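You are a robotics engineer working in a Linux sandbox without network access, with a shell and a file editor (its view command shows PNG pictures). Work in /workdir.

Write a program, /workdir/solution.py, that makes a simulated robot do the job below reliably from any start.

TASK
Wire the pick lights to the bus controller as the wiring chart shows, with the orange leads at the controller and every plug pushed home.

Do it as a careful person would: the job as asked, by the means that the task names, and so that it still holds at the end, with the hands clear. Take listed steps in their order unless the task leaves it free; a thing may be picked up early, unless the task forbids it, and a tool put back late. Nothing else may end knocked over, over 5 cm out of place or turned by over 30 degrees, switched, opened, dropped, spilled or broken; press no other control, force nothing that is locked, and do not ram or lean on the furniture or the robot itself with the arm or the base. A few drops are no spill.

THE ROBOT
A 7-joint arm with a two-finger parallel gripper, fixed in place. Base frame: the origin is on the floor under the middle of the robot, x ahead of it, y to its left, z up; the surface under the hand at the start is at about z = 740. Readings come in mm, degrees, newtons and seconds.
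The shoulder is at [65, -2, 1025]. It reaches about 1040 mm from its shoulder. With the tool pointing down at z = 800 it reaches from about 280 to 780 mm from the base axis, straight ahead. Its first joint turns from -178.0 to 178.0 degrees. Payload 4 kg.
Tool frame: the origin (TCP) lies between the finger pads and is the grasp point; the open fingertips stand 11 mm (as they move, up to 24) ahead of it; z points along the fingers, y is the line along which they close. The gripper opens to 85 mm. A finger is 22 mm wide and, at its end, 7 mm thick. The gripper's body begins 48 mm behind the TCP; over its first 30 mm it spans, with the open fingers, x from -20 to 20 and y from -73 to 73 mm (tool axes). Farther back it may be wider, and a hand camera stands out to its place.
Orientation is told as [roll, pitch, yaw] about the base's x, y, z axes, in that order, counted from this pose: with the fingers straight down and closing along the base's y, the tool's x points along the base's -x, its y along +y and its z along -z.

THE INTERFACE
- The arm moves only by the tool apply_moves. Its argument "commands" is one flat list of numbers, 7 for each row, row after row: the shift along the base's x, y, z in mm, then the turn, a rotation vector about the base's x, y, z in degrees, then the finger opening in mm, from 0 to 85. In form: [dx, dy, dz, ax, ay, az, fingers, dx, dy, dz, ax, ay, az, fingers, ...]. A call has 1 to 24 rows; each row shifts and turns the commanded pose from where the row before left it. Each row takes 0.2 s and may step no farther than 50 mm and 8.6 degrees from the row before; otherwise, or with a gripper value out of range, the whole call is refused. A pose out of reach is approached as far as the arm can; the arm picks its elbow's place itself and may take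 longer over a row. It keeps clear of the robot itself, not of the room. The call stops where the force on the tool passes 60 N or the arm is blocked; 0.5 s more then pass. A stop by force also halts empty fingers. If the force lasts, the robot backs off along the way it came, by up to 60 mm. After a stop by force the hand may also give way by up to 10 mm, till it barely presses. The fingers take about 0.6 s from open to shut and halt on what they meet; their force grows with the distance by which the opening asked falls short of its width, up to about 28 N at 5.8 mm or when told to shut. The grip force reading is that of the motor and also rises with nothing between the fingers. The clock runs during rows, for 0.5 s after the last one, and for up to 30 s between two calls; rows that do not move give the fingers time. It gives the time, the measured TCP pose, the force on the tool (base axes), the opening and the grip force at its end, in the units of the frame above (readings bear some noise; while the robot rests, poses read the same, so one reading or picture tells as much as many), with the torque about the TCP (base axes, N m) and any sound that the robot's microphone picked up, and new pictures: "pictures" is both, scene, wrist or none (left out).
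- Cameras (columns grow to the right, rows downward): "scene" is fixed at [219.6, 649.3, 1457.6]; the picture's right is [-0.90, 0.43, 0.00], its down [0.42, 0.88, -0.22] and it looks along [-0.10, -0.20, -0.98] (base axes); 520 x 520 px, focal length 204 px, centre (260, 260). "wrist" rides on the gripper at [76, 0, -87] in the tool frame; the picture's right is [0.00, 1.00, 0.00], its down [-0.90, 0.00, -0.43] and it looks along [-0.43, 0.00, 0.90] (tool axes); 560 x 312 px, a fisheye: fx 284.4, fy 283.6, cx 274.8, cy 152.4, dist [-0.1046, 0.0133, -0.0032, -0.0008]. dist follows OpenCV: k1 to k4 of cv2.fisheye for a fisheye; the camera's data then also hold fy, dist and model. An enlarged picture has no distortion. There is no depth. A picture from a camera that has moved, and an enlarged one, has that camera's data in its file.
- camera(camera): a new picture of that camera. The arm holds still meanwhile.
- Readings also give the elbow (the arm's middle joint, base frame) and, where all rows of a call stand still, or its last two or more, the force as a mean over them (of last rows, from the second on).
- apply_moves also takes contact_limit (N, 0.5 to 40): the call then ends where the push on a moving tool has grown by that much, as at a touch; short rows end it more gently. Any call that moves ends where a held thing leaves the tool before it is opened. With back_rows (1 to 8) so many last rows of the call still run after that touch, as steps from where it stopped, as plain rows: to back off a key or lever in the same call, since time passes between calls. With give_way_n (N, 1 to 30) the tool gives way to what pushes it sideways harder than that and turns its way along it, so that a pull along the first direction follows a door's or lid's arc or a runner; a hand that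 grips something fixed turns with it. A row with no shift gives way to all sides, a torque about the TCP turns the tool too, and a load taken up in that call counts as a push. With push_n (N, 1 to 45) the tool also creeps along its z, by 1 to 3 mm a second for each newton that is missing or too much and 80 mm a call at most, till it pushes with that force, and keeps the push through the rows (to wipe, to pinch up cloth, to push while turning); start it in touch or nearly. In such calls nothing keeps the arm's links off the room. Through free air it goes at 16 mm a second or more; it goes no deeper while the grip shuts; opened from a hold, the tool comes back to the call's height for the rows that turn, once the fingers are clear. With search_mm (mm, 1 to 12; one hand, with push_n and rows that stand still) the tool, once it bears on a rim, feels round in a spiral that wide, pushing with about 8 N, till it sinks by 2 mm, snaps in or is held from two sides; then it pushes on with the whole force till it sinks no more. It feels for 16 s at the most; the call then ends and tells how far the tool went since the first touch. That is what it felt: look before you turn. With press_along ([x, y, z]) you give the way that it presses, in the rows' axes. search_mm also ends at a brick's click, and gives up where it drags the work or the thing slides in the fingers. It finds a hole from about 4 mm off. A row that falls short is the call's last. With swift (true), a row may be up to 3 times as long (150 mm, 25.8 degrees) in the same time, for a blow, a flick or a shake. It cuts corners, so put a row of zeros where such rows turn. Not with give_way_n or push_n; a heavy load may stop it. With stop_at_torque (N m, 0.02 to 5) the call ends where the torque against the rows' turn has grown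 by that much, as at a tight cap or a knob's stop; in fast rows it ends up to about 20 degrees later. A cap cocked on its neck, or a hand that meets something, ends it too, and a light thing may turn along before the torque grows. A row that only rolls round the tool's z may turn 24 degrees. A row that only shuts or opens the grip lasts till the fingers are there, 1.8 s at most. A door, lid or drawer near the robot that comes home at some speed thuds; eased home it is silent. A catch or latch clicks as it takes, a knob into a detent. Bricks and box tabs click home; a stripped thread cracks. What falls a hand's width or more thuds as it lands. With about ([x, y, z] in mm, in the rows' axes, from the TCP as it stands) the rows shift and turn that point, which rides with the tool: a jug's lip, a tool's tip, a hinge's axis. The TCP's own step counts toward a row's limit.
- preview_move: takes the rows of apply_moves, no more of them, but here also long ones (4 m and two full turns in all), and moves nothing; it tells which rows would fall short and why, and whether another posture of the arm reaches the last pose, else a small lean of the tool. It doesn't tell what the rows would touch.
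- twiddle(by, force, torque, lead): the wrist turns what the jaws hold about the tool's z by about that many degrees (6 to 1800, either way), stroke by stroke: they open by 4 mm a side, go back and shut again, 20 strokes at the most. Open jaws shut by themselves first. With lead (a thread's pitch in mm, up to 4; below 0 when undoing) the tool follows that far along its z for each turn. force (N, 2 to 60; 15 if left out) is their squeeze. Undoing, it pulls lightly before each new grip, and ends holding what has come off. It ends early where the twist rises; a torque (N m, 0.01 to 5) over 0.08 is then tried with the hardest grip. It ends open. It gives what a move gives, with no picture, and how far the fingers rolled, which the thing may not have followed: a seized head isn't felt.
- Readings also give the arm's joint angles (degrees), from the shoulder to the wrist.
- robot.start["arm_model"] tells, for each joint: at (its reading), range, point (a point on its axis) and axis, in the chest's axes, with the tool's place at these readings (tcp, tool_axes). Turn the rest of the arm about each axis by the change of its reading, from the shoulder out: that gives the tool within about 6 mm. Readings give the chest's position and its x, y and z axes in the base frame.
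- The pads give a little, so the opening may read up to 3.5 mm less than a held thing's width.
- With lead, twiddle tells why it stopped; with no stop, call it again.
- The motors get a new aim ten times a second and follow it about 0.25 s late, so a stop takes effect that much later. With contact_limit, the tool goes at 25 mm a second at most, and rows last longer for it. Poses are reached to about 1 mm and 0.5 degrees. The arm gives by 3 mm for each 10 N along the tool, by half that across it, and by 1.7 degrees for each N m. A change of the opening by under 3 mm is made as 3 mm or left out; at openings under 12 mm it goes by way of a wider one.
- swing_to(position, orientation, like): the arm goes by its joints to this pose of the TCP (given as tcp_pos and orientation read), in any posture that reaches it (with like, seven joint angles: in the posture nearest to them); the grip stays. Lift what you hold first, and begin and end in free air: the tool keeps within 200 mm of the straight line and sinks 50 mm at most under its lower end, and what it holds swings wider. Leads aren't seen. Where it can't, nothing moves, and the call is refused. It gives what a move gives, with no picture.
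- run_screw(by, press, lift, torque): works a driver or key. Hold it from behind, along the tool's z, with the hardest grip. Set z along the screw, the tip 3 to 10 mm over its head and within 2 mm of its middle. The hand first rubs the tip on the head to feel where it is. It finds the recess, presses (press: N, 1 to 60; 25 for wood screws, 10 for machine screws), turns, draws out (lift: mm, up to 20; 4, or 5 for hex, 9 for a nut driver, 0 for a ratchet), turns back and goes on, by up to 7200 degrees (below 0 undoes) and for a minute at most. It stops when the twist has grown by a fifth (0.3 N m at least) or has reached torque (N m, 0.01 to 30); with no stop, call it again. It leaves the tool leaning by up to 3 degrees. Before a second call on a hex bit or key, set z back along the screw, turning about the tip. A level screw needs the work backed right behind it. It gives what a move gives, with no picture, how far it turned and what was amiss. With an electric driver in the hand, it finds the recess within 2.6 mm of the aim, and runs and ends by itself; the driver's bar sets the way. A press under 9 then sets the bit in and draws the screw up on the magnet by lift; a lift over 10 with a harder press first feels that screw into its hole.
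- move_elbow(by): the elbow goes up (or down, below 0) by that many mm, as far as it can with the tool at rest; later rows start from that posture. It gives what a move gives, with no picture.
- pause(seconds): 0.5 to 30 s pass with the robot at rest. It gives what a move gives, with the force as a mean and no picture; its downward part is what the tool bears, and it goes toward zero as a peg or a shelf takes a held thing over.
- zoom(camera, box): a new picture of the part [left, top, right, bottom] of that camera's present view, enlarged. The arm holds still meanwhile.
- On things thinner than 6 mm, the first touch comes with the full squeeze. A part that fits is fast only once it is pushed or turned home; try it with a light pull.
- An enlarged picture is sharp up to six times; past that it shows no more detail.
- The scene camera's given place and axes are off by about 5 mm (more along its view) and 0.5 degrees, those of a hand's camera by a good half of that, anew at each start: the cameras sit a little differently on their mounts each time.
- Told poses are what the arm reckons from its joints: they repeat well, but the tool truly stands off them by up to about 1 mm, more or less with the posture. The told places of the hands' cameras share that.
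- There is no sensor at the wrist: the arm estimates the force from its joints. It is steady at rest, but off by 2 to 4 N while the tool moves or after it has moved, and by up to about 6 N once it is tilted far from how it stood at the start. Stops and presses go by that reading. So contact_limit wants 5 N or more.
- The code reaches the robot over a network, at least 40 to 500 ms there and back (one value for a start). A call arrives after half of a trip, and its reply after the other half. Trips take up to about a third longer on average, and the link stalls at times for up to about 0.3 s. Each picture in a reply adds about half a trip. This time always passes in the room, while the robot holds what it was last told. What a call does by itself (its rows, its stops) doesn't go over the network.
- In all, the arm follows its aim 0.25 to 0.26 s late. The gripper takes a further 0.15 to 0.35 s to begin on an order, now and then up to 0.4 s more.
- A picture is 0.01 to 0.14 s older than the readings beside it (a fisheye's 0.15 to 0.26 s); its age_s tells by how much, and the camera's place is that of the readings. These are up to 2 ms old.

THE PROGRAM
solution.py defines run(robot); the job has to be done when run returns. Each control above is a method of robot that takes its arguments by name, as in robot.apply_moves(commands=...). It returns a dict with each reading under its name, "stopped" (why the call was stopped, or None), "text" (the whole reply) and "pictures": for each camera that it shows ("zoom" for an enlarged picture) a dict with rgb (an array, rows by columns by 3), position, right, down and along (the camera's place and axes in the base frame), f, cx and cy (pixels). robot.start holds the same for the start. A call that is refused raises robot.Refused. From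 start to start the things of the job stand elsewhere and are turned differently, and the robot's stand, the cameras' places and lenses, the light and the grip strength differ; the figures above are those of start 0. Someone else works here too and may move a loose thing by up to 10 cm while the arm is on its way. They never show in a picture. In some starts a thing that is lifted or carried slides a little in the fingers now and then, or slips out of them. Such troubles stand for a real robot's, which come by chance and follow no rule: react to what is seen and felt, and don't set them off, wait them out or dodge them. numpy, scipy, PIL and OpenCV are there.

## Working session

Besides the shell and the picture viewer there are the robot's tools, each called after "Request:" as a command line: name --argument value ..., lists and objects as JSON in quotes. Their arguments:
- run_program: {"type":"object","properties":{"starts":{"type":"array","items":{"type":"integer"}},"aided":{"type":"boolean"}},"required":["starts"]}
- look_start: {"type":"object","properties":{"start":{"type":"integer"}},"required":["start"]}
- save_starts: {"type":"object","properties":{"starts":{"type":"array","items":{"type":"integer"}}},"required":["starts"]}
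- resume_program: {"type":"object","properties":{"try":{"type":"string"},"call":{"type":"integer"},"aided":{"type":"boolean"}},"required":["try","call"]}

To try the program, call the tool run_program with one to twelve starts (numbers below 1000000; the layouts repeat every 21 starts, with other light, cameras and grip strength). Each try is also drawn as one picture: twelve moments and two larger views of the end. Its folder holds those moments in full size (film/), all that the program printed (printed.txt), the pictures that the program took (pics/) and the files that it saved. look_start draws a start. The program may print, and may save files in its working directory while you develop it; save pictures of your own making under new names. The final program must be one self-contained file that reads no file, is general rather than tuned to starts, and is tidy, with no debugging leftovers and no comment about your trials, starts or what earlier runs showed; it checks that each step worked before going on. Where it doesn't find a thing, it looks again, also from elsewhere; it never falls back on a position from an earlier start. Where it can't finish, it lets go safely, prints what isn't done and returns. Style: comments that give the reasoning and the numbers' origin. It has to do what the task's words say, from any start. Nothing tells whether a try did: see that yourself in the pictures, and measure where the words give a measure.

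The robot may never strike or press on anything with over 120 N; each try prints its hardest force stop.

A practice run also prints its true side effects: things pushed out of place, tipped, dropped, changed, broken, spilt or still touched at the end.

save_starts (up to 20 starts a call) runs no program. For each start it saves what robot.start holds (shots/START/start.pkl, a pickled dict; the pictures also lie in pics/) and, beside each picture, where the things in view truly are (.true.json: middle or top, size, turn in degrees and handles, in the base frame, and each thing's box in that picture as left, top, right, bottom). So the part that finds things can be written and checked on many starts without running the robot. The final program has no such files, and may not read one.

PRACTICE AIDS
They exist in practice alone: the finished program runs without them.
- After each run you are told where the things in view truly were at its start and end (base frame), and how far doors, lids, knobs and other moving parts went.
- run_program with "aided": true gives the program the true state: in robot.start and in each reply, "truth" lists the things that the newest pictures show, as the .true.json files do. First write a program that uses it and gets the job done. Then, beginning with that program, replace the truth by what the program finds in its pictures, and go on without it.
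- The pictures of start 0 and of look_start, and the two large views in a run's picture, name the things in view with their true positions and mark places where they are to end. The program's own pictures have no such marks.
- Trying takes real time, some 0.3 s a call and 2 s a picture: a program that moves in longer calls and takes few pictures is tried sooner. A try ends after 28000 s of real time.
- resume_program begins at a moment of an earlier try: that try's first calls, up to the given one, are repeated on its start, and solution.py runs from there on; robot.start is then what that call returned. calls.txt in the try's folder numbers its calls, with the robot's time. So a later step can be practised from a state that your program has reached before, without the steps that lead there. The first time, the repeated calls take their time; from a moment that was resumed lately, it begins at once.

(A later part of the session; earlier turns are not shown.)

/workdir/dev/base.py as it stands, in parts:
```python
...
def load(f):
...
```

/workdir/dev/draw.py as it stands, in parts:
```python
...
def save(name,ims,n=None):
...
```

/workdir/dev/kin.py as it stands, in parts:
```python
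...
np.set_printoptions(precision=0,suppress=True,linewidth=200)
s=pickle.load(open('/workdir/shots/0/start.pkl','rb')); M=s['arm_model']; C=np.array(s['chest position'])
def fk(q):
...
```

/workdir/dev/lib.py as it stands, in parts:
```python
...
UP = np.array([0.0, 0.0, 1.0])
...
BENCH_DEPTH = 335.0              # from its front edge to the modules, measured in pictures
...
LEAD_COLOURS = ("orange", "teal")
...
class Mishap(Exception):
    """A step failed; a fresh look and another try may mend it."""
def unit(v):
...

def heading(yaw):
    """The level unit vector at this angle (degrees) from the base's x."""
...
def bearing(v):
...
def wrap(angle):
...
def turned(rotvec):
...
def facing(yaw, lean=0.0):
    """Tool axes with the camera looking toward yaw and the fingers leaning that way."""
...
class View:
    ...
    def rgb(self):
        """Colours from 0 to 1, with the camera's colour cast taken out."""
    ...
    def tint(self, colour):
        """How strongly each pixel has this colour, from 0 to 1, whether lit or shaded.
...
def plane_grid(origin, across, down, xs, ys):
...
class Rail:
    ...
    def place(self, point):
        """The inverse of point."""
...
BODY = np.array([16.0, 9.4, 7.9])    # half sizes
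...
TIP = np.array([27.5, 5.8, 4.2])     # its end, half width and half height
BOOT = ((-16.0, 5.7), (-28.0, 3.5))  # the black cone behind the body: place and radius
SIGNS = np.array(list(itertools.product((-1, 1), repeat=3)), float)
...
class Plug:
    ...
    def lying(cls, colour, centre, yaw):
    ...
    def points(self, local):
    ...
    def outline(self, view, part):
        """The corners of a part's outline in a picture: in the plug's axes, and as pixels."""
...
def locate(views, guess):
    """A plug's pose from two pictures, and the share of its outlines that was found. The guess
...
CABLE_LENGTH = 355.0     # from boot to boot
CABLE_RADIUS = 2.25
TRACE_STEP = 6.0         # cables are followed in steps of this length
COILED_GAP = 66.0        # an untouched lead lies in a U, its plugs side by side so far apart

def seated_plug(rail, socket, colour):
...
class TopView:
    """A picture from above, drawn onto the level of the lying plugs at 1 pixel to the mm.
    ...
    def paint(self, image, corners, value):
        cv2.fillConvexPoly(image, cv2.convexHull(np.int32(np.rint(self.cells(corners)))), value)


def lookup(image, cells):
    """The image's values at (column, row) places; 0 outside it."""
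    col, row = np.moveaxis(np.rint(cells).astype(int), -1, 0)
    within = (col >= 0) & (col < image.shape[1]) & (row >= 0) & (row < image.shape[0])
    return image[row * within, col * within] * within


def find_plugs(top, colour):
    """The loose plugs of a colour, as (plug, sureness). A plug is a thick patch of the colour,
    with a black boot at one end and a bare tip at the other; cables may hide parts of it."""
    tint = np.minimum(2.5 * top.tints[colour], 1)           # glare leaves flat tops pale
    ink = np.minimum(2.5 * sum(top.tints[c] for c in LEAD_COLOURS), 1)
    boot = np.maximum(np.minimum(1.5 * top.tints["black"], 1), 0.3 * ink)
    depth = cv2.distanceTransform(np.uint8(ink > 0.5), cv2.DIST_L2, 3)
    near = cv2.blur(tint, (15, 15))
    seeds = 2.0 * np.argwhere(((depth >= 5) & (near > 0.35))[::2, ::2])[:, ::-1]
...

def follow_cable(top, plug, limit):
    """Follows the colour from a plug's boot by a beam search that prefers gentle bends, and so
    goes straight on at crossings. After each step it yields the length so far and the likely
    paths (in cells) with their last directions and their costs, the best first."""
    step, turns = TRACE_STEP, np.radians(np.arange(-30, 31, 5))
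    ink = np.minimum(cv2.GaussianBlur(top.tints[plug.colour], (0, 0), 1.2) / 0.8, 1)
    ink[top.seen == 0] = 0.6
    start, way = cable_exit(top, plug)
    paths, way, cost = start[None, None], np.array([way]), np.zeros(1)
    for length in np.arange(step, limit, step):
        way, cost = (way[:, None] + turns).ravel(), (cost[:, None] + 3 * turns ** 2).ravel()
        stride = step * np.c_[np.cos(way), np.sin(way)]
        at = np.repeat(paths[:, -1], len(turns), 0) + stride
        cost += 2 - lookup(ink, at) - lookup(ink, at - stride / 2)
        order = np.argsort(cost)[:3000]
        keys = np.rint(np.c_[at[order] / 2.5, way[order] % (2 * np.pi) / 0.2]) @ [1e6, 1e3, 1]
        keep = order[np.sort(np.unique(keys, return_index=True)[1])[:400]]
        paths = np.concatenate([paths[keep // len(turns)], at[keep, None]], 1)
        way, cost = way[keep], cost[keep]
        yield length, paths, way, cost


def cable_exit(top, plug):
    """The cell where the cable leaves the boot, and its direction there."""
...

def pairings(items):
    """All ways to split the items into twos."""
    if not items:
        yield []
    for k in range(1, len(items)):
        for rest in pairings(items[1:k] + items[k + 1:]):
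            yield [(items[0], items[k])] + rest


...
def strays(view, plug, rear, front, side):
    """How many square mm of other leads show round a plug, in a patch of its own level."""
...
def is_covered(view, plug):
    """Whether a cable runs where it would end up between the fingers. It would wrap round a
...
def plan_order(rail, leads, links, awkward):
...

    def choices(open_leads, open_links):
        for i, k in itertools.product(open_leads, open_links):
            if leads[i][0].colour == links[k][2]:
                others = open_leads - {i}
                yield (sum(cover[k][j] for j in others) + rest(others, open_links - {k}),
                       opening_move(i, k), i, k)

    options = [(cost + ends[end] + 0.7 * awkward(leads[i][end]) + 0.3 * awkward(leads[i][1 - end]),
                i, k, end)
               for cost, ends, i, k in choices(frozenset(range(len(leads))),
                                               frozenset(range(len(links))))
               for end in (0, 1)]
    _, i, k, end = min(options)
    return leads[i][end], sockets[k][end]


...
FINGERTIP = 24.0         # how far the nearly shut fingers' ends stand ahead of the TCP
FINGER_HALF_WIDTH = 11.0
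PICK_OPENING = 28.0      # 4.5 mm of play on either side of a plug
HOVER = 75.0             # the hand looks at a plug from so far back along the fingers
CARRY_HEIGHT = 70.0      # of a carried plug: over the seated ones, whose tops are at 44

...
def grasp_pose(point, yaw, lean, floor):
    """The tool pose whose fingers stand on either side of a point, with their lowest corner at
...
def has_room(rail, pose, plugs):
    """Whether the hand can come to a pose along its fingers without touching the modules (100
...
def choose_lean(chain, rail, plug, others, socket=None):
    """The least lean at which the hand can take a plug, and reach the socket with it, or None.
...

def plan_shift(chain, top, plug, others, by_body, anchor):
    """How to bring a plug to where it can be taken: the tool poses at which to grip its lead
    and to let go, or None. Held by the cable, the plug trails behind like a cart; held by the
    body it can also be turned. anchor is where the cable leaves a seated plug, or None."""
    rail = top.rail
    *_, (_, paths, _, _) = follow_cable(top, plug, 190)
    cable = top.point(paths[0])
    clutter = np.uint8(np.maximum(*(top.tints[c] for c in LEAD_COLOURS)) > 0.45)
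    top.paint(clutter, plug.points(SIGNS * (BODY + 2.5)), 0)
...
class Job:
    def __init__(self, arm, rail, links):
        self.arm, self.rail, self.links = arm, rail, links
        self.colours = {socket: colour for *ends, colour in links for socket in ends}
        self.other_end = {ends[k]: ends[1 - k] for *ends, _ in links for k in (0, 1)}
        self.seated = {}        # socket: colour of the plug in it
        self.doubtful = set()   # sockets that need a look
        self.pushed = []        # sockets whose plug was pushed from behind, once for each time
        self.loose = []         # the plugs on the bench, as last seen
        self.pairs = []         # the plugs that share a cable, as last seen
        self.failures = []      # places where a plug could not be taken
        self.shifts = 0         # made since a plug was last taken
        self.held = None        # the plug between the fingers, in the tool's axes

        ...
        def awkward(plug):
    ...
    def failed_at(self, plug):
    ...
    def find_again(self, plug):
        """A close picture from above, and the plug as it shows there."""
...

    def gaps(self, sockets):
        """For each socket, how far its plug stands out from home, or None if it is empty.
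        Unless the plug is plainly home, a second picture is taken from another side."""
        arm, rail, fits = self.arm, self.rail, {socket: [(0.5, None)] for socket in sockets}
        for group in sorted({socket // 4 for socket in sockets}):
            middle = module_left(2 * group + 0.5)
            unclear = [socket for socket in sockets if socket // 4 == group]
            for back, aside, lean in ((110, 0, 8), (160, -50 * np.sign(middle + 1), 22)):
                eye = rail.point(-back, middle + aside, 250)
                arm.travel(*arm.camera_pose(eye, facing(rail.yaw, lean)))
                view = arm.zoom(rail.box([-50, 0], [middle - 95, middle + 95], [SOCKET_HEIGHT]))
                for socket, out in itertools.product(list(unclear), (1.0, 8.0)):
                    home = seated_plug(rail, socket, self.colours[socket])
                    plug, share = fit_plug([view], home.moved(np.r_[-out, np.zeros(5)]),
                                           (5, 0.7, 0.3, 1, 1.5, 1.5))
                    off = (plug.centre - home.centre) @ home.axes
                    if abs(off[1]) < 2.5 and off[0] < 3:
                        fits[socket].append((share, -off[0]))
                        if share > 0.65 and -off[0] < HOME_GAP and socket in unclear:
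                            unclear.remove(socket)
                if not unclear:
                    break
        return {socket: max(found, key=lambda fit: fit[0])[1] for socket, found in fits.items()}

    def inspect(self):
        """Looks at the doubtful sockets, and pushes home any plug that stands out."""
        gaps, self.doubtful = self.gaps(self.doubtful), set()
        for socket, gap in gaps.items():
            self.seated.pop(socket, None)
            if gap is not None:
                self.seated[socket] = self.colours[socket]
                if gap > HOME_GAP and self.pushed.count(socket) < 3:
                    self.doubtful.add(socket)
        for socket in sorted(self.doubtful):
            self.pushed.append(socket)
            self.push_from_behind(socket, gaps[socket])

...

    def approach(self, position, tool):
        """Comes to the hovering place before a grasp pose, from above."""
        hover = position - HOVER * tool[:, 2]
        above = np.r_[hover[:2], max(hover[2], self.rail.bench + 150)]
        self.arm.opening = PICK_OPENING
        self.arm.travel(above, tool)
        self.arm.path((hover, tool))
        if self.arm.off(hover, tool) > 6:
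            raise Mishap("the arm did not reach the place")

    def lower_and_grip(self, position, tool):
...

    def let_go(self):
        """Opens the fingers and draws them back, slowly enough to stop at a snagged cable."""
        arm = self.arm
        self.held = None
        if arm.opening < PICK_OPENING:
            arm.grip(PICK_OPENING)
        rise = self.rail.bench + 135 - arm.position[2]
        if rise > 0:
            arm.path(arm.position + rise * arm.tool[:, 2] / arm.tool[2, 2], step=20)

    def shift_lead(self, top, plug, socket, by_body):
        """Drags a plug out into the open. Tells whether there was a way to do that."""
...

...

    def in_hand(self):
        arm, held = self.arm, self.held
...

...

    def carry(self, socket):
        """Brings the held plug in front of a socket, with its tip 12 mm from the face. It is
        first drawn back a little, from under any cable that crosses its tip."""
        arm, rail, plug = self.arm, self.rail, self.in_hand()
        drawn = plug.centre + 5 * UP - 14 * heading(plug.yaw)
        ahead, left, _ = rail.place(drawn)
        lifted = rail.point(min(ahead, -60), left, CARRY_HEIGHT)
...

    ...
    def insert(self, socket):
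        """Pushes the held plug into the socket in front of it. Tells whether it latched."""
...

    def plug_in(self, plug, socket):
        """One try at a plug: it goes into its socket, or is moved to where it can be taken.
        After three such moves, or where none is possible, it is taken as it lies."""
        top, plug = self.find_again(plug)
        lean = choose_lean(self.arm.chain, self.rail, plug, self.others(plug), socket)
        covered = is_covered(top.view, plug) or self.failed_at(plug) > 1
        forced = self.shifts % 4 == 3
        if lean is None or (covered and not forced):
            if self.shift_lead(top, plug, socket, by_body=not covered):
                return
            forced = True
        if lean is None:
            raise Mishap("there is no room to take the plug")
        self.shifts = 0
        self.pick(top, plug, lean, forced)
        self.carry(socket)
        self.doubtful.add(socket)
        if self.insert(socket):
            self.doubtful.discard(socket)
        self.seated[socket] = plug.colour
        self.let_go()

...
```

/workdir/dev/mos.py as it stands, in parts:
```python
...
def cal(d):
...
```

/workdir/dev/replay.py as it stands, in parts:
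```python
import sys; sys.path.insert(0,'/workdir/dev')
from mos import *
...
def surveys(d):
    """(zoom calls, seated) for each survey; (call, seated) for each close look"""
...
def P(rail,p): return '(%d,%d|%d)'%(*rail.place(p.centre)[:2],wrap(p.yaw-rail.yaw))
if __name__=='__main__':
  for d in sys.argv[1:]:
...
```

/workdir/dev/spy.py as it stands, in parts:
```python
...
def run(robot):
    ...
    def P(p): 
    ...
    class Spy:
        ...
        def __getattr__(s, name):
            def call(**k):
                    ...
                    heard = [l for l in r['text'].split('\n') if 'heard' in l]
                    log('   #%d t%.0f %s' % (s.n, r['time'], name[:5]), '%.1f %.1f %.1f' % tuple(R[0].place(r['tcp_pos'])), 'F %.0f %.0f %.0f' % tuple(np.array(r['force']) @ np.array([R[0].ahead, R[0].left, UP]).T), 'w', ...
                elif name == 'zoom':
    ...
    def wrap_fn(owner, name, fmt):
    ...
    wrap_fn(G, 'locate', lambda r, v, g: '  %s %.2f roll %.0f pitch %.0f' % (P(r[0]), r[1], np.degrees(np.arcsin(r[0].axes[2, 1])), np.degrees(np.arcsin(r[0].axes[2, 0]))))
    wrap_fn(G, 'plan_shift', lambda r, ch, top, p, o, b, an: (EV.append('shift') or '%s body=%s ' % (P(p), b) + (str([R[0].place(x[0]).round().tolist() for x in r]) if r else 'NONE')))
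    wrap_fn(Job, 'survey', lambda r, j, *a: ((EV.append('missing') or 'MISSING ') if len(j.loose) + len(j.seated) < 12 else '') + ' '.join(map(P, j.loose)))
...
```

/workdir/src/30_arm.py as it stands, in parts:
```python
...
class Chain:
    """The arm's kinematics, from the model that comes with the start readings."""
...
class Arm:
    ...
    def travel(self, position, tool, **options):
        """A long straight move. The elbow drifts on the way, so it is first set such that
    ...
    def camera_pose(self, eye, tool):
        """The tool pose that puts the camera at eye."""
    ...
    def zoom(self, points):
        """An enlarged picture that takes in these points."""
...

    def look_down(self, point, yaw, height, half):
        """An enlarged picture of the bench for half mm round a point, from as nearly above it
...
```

View /workdir/v/a.png

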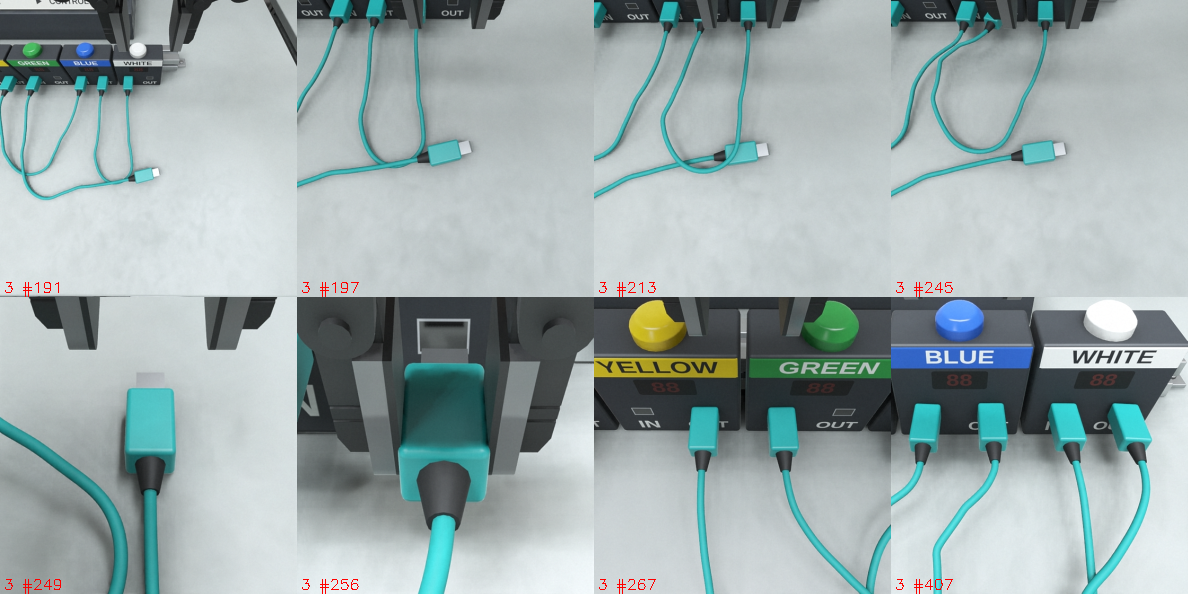

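```bash
cd /workdir && cp -r src dev/src_014 && python3 - <<'E'
def sub(path, old, new):
    s=open(path).read(); assert s.count(old)==1,(path,old[:50],s.count(old)); open(path,'w').write(s.replace(old,new))
def between(path, a, b, new):
    s=open(path).read(); i=s.index(a); j=s.index(b,i) if b else len(s); open(path,'w').write(s[:i]+new+s[j:])

between('src/30_arm.py','    def look_down',None,'''    def look_down(self, point, yaw, height, half, back=0.0, aside=0.0):
        """An enlarged picture of the bench for half mm round a point, from as nearly above it
        as the arm reaches, or from so far back and aside. The fingers hide what lies over 34
        degrees ahead of their own direction, so they are made to point at the point."""
        inward = heading(bearing(self.chain.shoulder - point))
        for nearer, slant in ((0, 7), (40, 7), (70, 12), (90, 20), (120, 28), (160, 37)):
            behind = max(back, height * np.tan(np.radians(slant)))
            eye = (point + height * UP + nearer * inward
                   - behind * heading(yaw) + aside * heading(yaw + 90))
            pose = self.camera_pose(eye, facing(yaw, np.degrees(np.arctan2(behind, height)) - 2))
            if self.chain.slack(*pose) > 20:
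                break
        self.travel(*pose)
        return self.zoom([point + side * half * heading(yaw + 90) for side in (-1, 1)])
''')

between('src/70_survey.py','def lookup(','def find_plugs(','''def lookup(image, cells):
    """The image's values at (column, row) or (column, row, level) places; 0 outside it."""
    index = np.moveaxis(np.rint(cells).astype(int), -1, 0)[::-1]
    within = np.all([(i >= 0) & (i < size) for i, size in zip(index, image.shape)], 0)
    return image[tuple(index * within)] * within


''')
between('src/70_survey.py','def follow_cable(','def pairings(','''def cable_exit(drawing, plug):
    """The cell (column, row, level) where the cable leaves the boot, and its direction there."""
    start, further = drawing.cells(plug.points([[BOOT[1][0], 0, 0], [BOOT[1][0] - 10, 0, 0]]))
    return np.r_[start, 0][:3], np.arctan2(*(further - start)[1::-1])


def follow_cable(drawing, plug, limit):
    """Follows the colour from a plug's boot by a beam search that prefers gentle bends, and so
    goes straight on at crossings. After each step it yields the length so far and the likely
    paths (in cells) with their last directions and their costs, the best first."""
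    ink = drawing.cable_ink(plug.colour)
    turns, climbs = np.array(list(itertools.product(
        np.radians(np.arange(-30, 31, 5)), (0, -0.5, 0.5, -1, 1) if len(ink) > 1 else (0,)))).T
    start, way = cable_exit(drawing, plug)
    paths, way, cost = start[None, None], np.array([way]), np.zeros(1)
    for length in np.arange(TRACE_STEP, limit, TRACE_STEP):
        cost = (cost[:, None] + 3 * turns ** 2 + 0.3 * climbs ** 2).ravel()
        way = (way[:, None] + turns).ravel()
        stride = np.c_[TRACE_STEP * np.cos(way), TRACE_STEP * np.sin(way), np.tile(climbs, len(paths))]
        at = np.repeat(paths[:, -1], len(turns), 0) + stride
        cost += 2 - lookup(ink, at) - lookup(ink, at - stride / 2)
        order = np.argsort(cost)[:230 * len(turns)]
        keys = np.rint(np.c_[at[order] / 2.5, way[order] % (2 * np.pi) / 0.2]) @ [1e7, 1e4, 1e2, 1]
        keep = order[np.sort(np.unique(keys, return_index=True)[1])[:350 + 10 * len(turns)]]
        paths = np.concatenate([paths[keep // len(turns)], at[keep, None]], 1)
        way, cost = way[keep], cost[keep]
        yield length, paths, way, cost


def trace(drawing, plug, ends):
    """For each of these other plugs: how badly a cable of the known length fits between the
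    two, and its likeliest way."""
    goals, outward = map(np.array, zip(*(cable_exit(drawing, end) for end in ends)))
    best = [(np.inf, None)] * len(ends)
    for length, paths, way, cost in follow_cable(drawing, plug, CABLE_LENGTH + 50):
        if length > CABLE_LENGTH - 90:
            gap = np.linalg.norm(paths[:, -1:] - goals, axis=-1)
            total = (cost[:, None] + (gap / 5) ** 2 + 4 * (1 + np.cos(way[:, None] - outward))
                     + ((length - CABLE_LENGTH) / 20) ** 2)
            for end, path in enumerate(total.argmin(0)):
                if total[path, end] < best[end][0]:
                    best[end] = total[path, end], paths[path]
    return best


def trace_costs(top, ends):
    """For each two of these plugs, how badly a cable fits between them in this picture."""
    shown = np.array([lookup(top.seen, cable_exit(top, end)[0][:2]) > 0 for end in ends])
    costs = np.full((len(ends), len(ends)), np.inf)
    for first in np.flatnonzero(shown) if shown.sum() > 1 else ():
        costs[first] = [cost for cost, _ in trace(top, ends[first], ends)]
    costs[:, ~shown] = np.inf
    return np.minimum(costs, costs.T)


''')
sub('src/70_survey.py','''cv2.convexHull(np.int32(np.rint(self.cells(corners)))), value)
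''','''cv2.convexHull(np.int32(np.rint(self.cells(corners)))), value)

    def cable_ink(self, colour):
        """How likely a cable of this colour is in each cell of the one level."""
        ink = np.minimum(cv2.GaussianBlur(self.tints[colour], (0, 0), 1.2) / 0.8, 1)
        return np.where(self.seen > 0, ink, UNSEEN_INK)[None]
''')
sub('src/70_survey.py','COILED_GAP = 66.0 ','UNSEEN_INK = 0.6         # a cable may go on outside the pictures, though less likely\nCOILED_GAP = 66.0 ')

open('src/72_space.py','w').write('''

class Surroundings:
    """A loose plug's cable and the other leads round it, in space. Pictures from three sides
    are drawn onto one level after another, at 1 cell to the mm: only at its true height does a
    cable come to lie at the same place in all of them."""

    SIZE, LEVELS, LEVEL_PITCH = 560, 14, 3.0

    def __init__(self, views, rail, middle, plug, mate, others):
        self.views, self.rail = views, rail
        self.axes = np.array([-rail.left, -rail.ahead, self.LEVEL_PITCH * UP])
        self.corner = np.r_[middle[:2], rail.bench + CABLE_RADIUS]
        self.corner -= self.SIZE / 2 * self.axes[:2].sum(0)
        inks = [np.maximum(*(view.tint(colour) for colour in LEAD_COLOURS)) for view in views]
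        self.seen = self.draw([np.zeros_like(ink) for ink in inks]).min(0) < 0.5

        cost, path = (np.inf, None) if mate is None else trace(self, plug, [mate])[0]
        if cost > 45:           # without its other end, only the first stretch is sure
            path = list(follow_cable(self, plug, 80))[-1][1][0]
        self.cable = self.point(path)

        foreign = [ink * (1 - self.own_outline(view, plug)) for view, ink in zip(views, inks)]
        solid = (self.draw(inks).min(0) > 0.45) & ((self.draw(foreign) > 0.45).sum(0) > 1) & self.seen
        # A cable on the bench seems to reach up to 9 mm, which is below the fourth level.
        self.clearance = {}
        for raised, lowest in ((False, 0), (True, 3)):
            taken = cv2.morphologyEx(np.uint8(solid[lowest:].any(0)), cv2.MORPH_OPEN, np.ones((2, 2)))
            for other in others:
                corners = self.cells(other.points(SIGNS * [TIP[0], *BODY[1:]]))[:, :2]
                cv2.fillConvexPoly(taken, cv2.convexHull(np.int32(np.rint(corners))), 1)
            self.clearance[raised] = cv2.distanceTransform(1 - taken, cv2.DIST_L2, 3)

    def cells(self, points):
        return (np.asarray(points) - self.corner) @ np.linalg.inv(self.axes)

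    def point(self, cell):
        return self.corner + np.asarray(cell) @ self.axes

    def draw(self, images):
        """Each view's image on each level; 1 where the view does not reach."""
        square = np.float32([[0, 0], [1, 0], [1, 1], [0, 1]]) * self.SIZE
        drawn = np.zeros((len(images), self.LEVELS, self.SIZE, self.SIZE), np.float32)
        for k, level in np.ndindex(drawn.shape[:2]):
            pixels = self.views[k].pixels(self.point(np.c_[square, np.full(4, level)]))
            drawn[k, level] = cv2.warpPerspective(
                images[k], cv2.getPerspectiveTransform(np.float32(pixels), square),
                (self.SIZE, self.SIZE), borderValue=1)
        return drawn

    def cable_ink(self, colour):
        """How likely a cable of this colour is in each cell. Other leads may hide it."""
        inks = [np.max([view.tint(c) * (1 if c == colour else UNSEEN_INK) for c in LEAD_COLOURS], 0)
                for view in self.views]
        ink = self.draw([cv2.GaussianBlur(ink, (0, 0), 1.2) / 0.85 for ink in inks]).min(0)
        return np.where(self.seen, np.minimum(ink, 1), UNSEEN_INK)

    def own_outline(self, view, plug):
        """A picture that is 1 on the plug and its cable, and for 2.5 mm round them."""
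        scale = view.focal[0] / np.linalg.norm(plug.centre - view.origin)
        own = np.zeros(view.rgb.shape[:2], np.uint8)
        body = np.int32(np.rint(plug.outline(view, "body")[1]))
        cv2.fillConvexPoly(own, body, 1)
        cv2.polylines(own, [body], True, 1, int(round(5 * scale)))
        cv2.polylines(own, [np.int32(np.rint(view.pixels(self.cable)))], False, 1,
                      int(round((2 * CABLE_RADIUS + 5) * scale)))
        return own

    def room(self, point, yaw, opening, raised=False):
        """How far other leads stay from fingers that stand round a point, and from the space
        between them. With raised, cables that lie flat on the bench do not count."""
        half = opening / 2 + FINGER_THICKNESS
        footprint = plane_grid(point, heading(yaw), heading(yaw + 90),
                               np.linspace(-FINGER_HALF_WIDTH - 4, FINGER_HALF_WIDTH, 9),
                               np.linspace(-half, half, 13))
        return lookup(self.clearance[raised], self.cells(footprint)[..., :2]).min()
''')

sub('src/80_hand.py','FINGER_HALF_WIDTH = 11.0\n','FINGER_HALF_WIDTH = 11.0\nFINGER_THICKNESS = 7.0\n')
sub('src/80_hand.py','HOVER = 75.0 ','CABLE_OPENING = 15.0     # and as much on either side of a cable\nHOVER = 75.0 ')
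between('src/80_hand.py','def plan_shift(',None,'''def body_moves(around, plug):
    """Ways to move a plug held by its body, as (grip, its yaw, the opening, where the grip goes,
    its turn, the length of cable left behind it, cost)."""
    square = np.clip(wrap(around.rail.yaw - plug.yaw), -100, 100)
    for along in (0, -12, 12):
        grip = plug.points([along, 0, 0])
        room = around.room(grip, plug.yaw, PICK_OPENING, raised=True)
        for way, far, turn in itertools.product(range(0, 360, 30), (30, 55, 85), (0, square)):
            if room > 1:
                yield (grip, plug.yaw, PICK_OPENING, grip + far * heading(way), turn,
                       CABLE_LENGTH - 15, 2 * max(6 - room, 0) + 0.3 * abs(along))


def cable_moves(around, plug):
    """Like body_moves, for a grip on the cable. The plug then trails behind like a cart."""
    cable = around.cable[:32]
    for k in range(2, len(cable) - 1):
        grip, yaw = cable[k], bearing(cable[k - 1] - cable[k + 1])
        room, rod = around.room(grip, yaw, CABLE_OPENING), bearing(plug.centre - grip)
        for aside, far in itertools.product(range(-80, 81, 20), (35, 55, 80, 110)):
            goal = grip - far * heading(rod + aside)
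            if room > 1 and (k % 2 == 0 or room < 8):
                yield (grip, yaw, CABLE_OPENING, goal, wrap(bearing(plug.centre - goal) - rod),
                       CABLE_LENGTH - TRACE_STEP * k,
                       2 * max(10 - room, 0) + 0.5 * k + 0.05 * abs(aside))


def plan_shift(chain, around, plug, others, anchor, tried):
    """How to bring a plug to where it can be taken: the tool poses at which to grip its lead
    and to let go, and the opening; or None. anchor is where the cable leaves a seated plug, or
    None; tried are the grips that have not helped so far."""
    rail, ranked = around.rail, []
    for grip, yaw, opening, goal, turn, slack, cost in itertools.chain(body_moves(around, plug),
                                                                       cable_moves(around, plug)):
        after = Plug.lying(plug.colour, goal + turned(turn * UP) @ (plug.centre - grip),
                           plug.yaw + turn)
        ahead, left, _ = rail.place([grip, goal, after.centre]).T
        if ahead[2] < -BENCH_DEPTH + 55 or ahead[0] < -BENCH_DEPTH or abs(left[2]) > 480 \\
                or np.linalg.norm(goal[:2]) < 300:
            continue
        # The stiff cable needs about 25 mm more than the straight line.
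        if anchor is not None and np.linalg.norm(goal - anchor) > slack - 25:
            continue
        # A seated cable has little to give, so the fingers had better not take one along.
        way = lookup(around.clearance[False], around.cells(np.linspace(grip, goal, 12))[1:, :2])
        cost += (0.06 * np.linalg.norm(goal - grip) + 0.1 * abs(wrap(after.yaw - rail.yaw))
                 + 3 * max(opening / 2 + 4 - way.min(), 0)
                 - 1.5 * min(around.room(after.centre, after.yaw, PICK_OPENING), 22)
                 + 15 * sum(np.linalg.norm((grip - place)[:2]) < 10 for place in tried))
        ranked.append((cost, grip, yaw, opening, goal, turn, after))
    ranked.sort(key=lambda move: move[0])
    for strict in (True, False):
        for _, grip, yaw, opening, goal, turn, after in ranked[:200]:
            if strict and choose_lean(chain, rail, after, others) is None:
                continue
            if abs(wrap(yaw + turn / 2 - rail.yaw)) > 90:
                yaw += 180
            floor = rail.bench + (0.5 if opening == CABLE_OPENING else OVER_CABLE)
            for lean in (0, 12, 24, 32, -12):
                start = grasp_pose(grip, yaw, lean, floor)
                end = grasp_pose(goal, yaw + turn, lean, floor + 3)
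                if min(chain.slack(*start), chain.slack(*end)) > 12 \\
                        and has_room(rail, start, others) and has_room(rail, end, others):
                    return start, end, opening
    return None
''')
sub('src/80_hand.py','CARRY_HEIGHT = 70.0 ','OVER_CABLE = 5.5         # fingers that stop at this height clear a cable lying on the bench\nCARRY_HEIGHT = 70.0 ')

J='src/90_job.py'
sub(J,'        self.shifts = 0         # made since a plug was last taken\n','        self.dragged = []       # where leads were gripped and dragged since a plug was last taken\n')
sub(J,'''    def gaps(self, sockets):''','''    def look_round(self, plug, mate):
        """The plug's surroundings, from three pictures that take in its whole lead."""
        rail = self.rail
        ends = [end.points([-90, 0, 0]) for end in (plug, mate or plug)]
        ahead, left, _ = rail.place(np.mean(ends, 0))
        middle = rail.point(np.clip(ahead, -170, -100), left, 0)
        side = 125 * np.sign(rail.place(self.arm.position)[1] - left + 0.1)
        views = [self.arm.look_down(middle, rail.yaw, 350, 240, back, aside)
                 for back, aside in ((0, 0), (180, side), (180, -side))]
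        return Surroundings(views, rail, middle, plug, mate, self.others(plug))

    def gaps(self, sockets):''')
sub(J,'''    def approach(self, position, tool):''','''    def approach(self, position, tool, opening=PICK_OPENING):''')
sub(J,'        self.arm.opening = PICK_OPENING\n        self.arm.travel(above','        self.arm.opening = opening\n        self.arm.travel(above')
sub(J,'''    def let_go(self):
        """Opens the fingers and draws them back, slowly enough to stop at a snagged cable."""
        arm = self.arm
        self.held = None
        if arm.opening < PICK_OPENING:
            arm.grip(PICK_OPENING)
''','''    def let_go(self):
        """Opens the fingers, no wider than is needed, and draws them back along themselves."""
        arm = self.arm
        self.held = None
        if arm.opening == 0:
            arm.grip(PICK_OPENING if arm.width > 8 else CABLE_OPENING)
''')
between(J,'    def shift_lead(','    def in_hand(','''    def shift_lead(self, around, plug, anchor):
        """Drags a plug out into the open. Tells whether there was a way to do that."""
        arm = self.arm
        plan = plan_shift(arm.chain, around, plug, self.others(plug), anchor, self.dragged)
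        if plan is None:
            return False
        start, end, opening = plan
        self.dragged.append(start[0] + FINGERTIP * start[1][:, 2])
        self.approach(*start, opening)
        self.lower_and_grip(*start)
        # A seated plug comes out at about 12 N: the drag is slow and ends at half of that.
        if arm.width > 1:
            arm.path(start[0] + 5 * UP, (end[0] + 2 * UP, end[1]), end, step=3.5, contact_limit=6.5)
        self.let_go()
        return True

    def pick(self, top, plug, lean, along):
        """Takes a plug from the bench by its flanks, so far ahead of its middle. Without along,
        its surroundings have not been looked into, and it must lie free. Tells whether
        something may lie over its front."""
        arm, rail = self.arm, self.rail
        self.approach(*grasp_pose(plug.centre, plug.yaw, lean, rail.bench + 2))
        view = arm.zoom(plug.points(SIGNS * [50, 50, 0]))
        seen, share = locate([view, top.view], plug)
        if share < 0.5 or (along is not None and np.linalg.norm((seen.centre - plug.centre)[:2]) > 12):
            raise Mishap("the plug is no longer where it was seen")
        if along is None and is_covered(view, seen):
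            raise Mishap("a cable lies over the plug")
        floor = rail.bench + (2.0 if strays(view, seen, -20, 16, 25) < 10 else OVER_CABLE)
        self.lower_and_grip(*grasp_pose(seen.points([along or 0, 0, 0]), seen.yaw, lean,
                                        max(floor, seen.centre[2] - 6)))
        if abs(arm.width - 2 * BODY[1]) > 1.5:
            raise Mishap(f"the fingers shut to {arm.width:.1f} mm, which is not a plug's width")
        # The flat pads centre the plug and square it; only its pitch stays as it was.
        forward = unit(arm.tool.T @ seen.axes[:, 0] * [1, 0, 1])
        self.held = Plug(seen.colour, (seen.centre - arm.position) @ arm.tool * [1, 0, 1],
                         np.c_[forward, [0, 1, 0], np.cross(forward, [0, 1, 0])])
        return strays(view, seen, 8, 45, 11) > 10

''')
sub(J,'''    def carry(self, socket):
        """Brings the held plug in front of a socket, with its tip 12 mm from the face. It is
        first drawn back a little, from under any cable that crosses its tip."""
        arm, rail, plug = self.arm, self.rail, self.in_hand()
        drawn = plug.centre + 5 * UP - 14 * heading(plug.yaw)
''','''    def carry(self, socket, tip_covered):
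        """Brings the held plug in front of a socket, with its tip 12 mm from the face. If
        something lies over its tip, it is first drawn back from under that."""
        arm, rail, plug = self.arm, self.rail, self.in_hand()
        drawn = plug.centre + 4 * UP - (26 if tip_covered else 4) * heading(plug.yaw)
''')
between(J,'    def plug_in(','        self.doubtful.add(socket)\n        if self.insert','''    def plug_in(self, plug, socket):
        """One try at a plug: it goes into its socket, or is dragged to where it can be taken.
        After three drags, or where none is possible, it is taken as it lies."""
        mate = next((pair[1 - pair.index(plug)] for pair in self.pairs if plug in pair), None)
        top, plug = self.find_again(plug)
        lean, along = choose_lean(self.arm.chain, self.rail, plug, self.others(plug), socket), None
        if lean is None or is_covered(top.view, plug) or self.failed_at(plug):
            around = self.look_round(plug, mate)
            room, along = max(
                (min(around.room(plug.points([x, 0, 0]), plug.yaw, PICK_OPENING, True), 4), x)
                for x in (0, -7))
            blocked = (room < 1 or self.failed_at(plug) > 1) and len(self.dragged) % 4 < 3
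            anchored = mate is not None and self.other_end[socket] in self.seated
            anchor = mate.points([BOOT[1][0], 0, 0]) if anchored else None
            if (lean is None or blocked) and self.shift_lead(around, plug, anchor):
                return
        if lean is None:
            raise Mishap("there is no room to take the plug")
        self.dragged = []
        self.carry(socket, self.pick(top, plug, lean, along))
''')
sub('src/75_order.py',"options = [(cost + ends[end] + 0.7 * awkward(leads[i][end]) + 0.3 * awkward(leads[i][1 - end]),\n                i, k, end)","options = [(cost + ends[end] + 0.5 * sum(map(awkward, leads[i])), i, k, end)")
sub('dev/spy.py',"""lambda r, ch, top, p, o, b, an: (EV.append('shift') or '%s body=%s ' % (P(p), b) + (str([R[0].place(x[0]).round().tolist() for x in r]) if r else 'NONE')))""","""lambda r, ch, a, p, o, an, t: (EV.append('shift') or '%s ' % P(p) + ('%s -> %s open %d' % (*(R[0].place(x[0] + 24 * x[1][:, 2]).round().astype(int)[:2] for x in r[:2]), r[2]) if r else 'NONE')))
    wrap_fn(Job, 'look_round', lambda r, j, p, m: EV.append('round') or '%s mate %s len %d room %s' % (P(p), P(m) if m else None, 6 * len(r.cable), [round(float(r.room(p.points([x, 0, 0]), p.yaw, 28, True))) for x in (0, -7)]))""")
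E
dev/build.sh dev/spy.py; cat > dev/t4.py <<'E'
import sys,time; sys.path.insert(0,'/workdir/dev')
from replay import *
import lib
def show(A,plug,plan,name,half=170):
    """drawing: grey = flat foreign, red = raised foreign, green = own cable, blue = drag"""
    im=np.clip(A.draw([v.rgb[...,1].copy() for v in A.views[:1]]*1)[0,0]*200,0,255).astype(np.uint8); im=np.dstack([im]*3)
    im[A.clearance[False]==0]=(255,200,0); im[A.clearance[True]==0]=(255,0,0)
    c=lambda p:np.int32(np.rint(A.cells(p)[...,:2]))
    cv2.polylines(im,[c(A.cable)],False,(0,255,0),2); cv2.polylines(im,[cv2.convexHull(c(plug.points(SIGNS*BODY)))],True,(0,160,0),1)
    if plan:
        a,b=[x[0]+24*x[1][:,2] for x in plan[:2]]; cv2.arrowedLine(im,tuple(map(int,c(a))),tuple(map(int,c(b))),(0,0,255),2)
    x,y=np.clip((c(plug.centre)+c(A.cable).mean(0))//2,half,A.SIZE-half).astype(int); im=np.ascontiguousarray(im[y-half:y+half,x-half:x+half])
    cv2.putText(im,name,(3,2*half-5),0,0.5,(0,0,255),1); return im
if __name__=='__main__':
    ims=[]; ch=Chain(pickle.load(open('/workdir/shots/0/start.pkl','rb')))
    for d,n,at,ms in [('014_start8',288,(-128,-124),10),('014_start2',243,(-153,89),8),('014_start2',360,(-80,290),4),('014_start3',197,(-185,-261),6),('014_start4',261,(-14,305),None),('014_start8',193,(-68,-41),8)]:
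        rail,g,f=cal(d); V=views(d); S,C=surveys(d); z,seated=[s for s in S if s[0][-1]<n][-1]
        top=TopView(V[n],rail,seated); F=[p for c in LEAD_COLOURS for p,s in find_plugs(top,c)]
        plug=min(F,key=lambda p:np.linalg.norm(rail.place(p.centre)[:2]-at))
        mate=seated_plug(rail,ms,plug.colour) if ms is not None else [p for p in F if p is not plug][0]
        vs=[V[n]]+sorted([V[k] for k in z],key=lambda v:np.linalg.norm(v.origin-V[n].origin))[:2]
        others=[seated_plug(rail,*e) for e in seated.items()]+[p for p in F if p is not plug]
        t=time.time(); A=Surroundings(vs,rail,(plug.centre+mate.centre)/2-60*rail.ahead,plug,mate,others); t1=time.time()
        plan=plan_shift(ch,A,plug,others,mate.points([-28,0,0]) if ms is not None else None,[])
        print(d,n,len(vs),'%.1f %.1f'%(t1-t,time.time()-t1),'cost %.1f'%trace(A,plug,[mate])[0][0],len(A.cable)*6,[round(float(A.room(plug.points([x,0,0]),plug.yaw,28,True))) for x in (0,-7)],plan and plan[2],(A.cable[::8,2]-rail.bench).round())
        ims.append(show(A,plug,plan,'%s #%d'%(d[9:],n)))
    draw.save('a.png',ims,3)
E
python3 dev/t4.py
```

```text
014_start8 288 2 0.6 0.1 cost 8.8 354 [0, 0] 15.0 [ 6.  6.  6.  6.  6.  8. 26. 35.]
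014_start2 243 3 0.7 0.0 cost 7.7 360 [0, 0] 15.0 [ 7.  7.  7.  7.  7. 17. 22. 22.]
014_start2 360 2 0.6 0.0 cost 5.7 360 [0, 0] 28.0 [ 7.  7.  7.  7.  7.  7. 14. 19.]
014_start3 197 3 0.7 0.1 cost 6.3 354 [0, 0] 28.0 [ 7.  7.  7.  7.  5. 10. 22. 34.]
014_start4 261 2 0.5 0.3 cost 2.4 366 [26, 27] 15.0 [6. 6. 6. 6. 6. 6. 6. 6.]
014_start8 193 3 0.7 0.1 cost 13.1 354 [0, 0] 28.0 [ 7.  5.  2.  2.  2. 10. 22. 34.]
```

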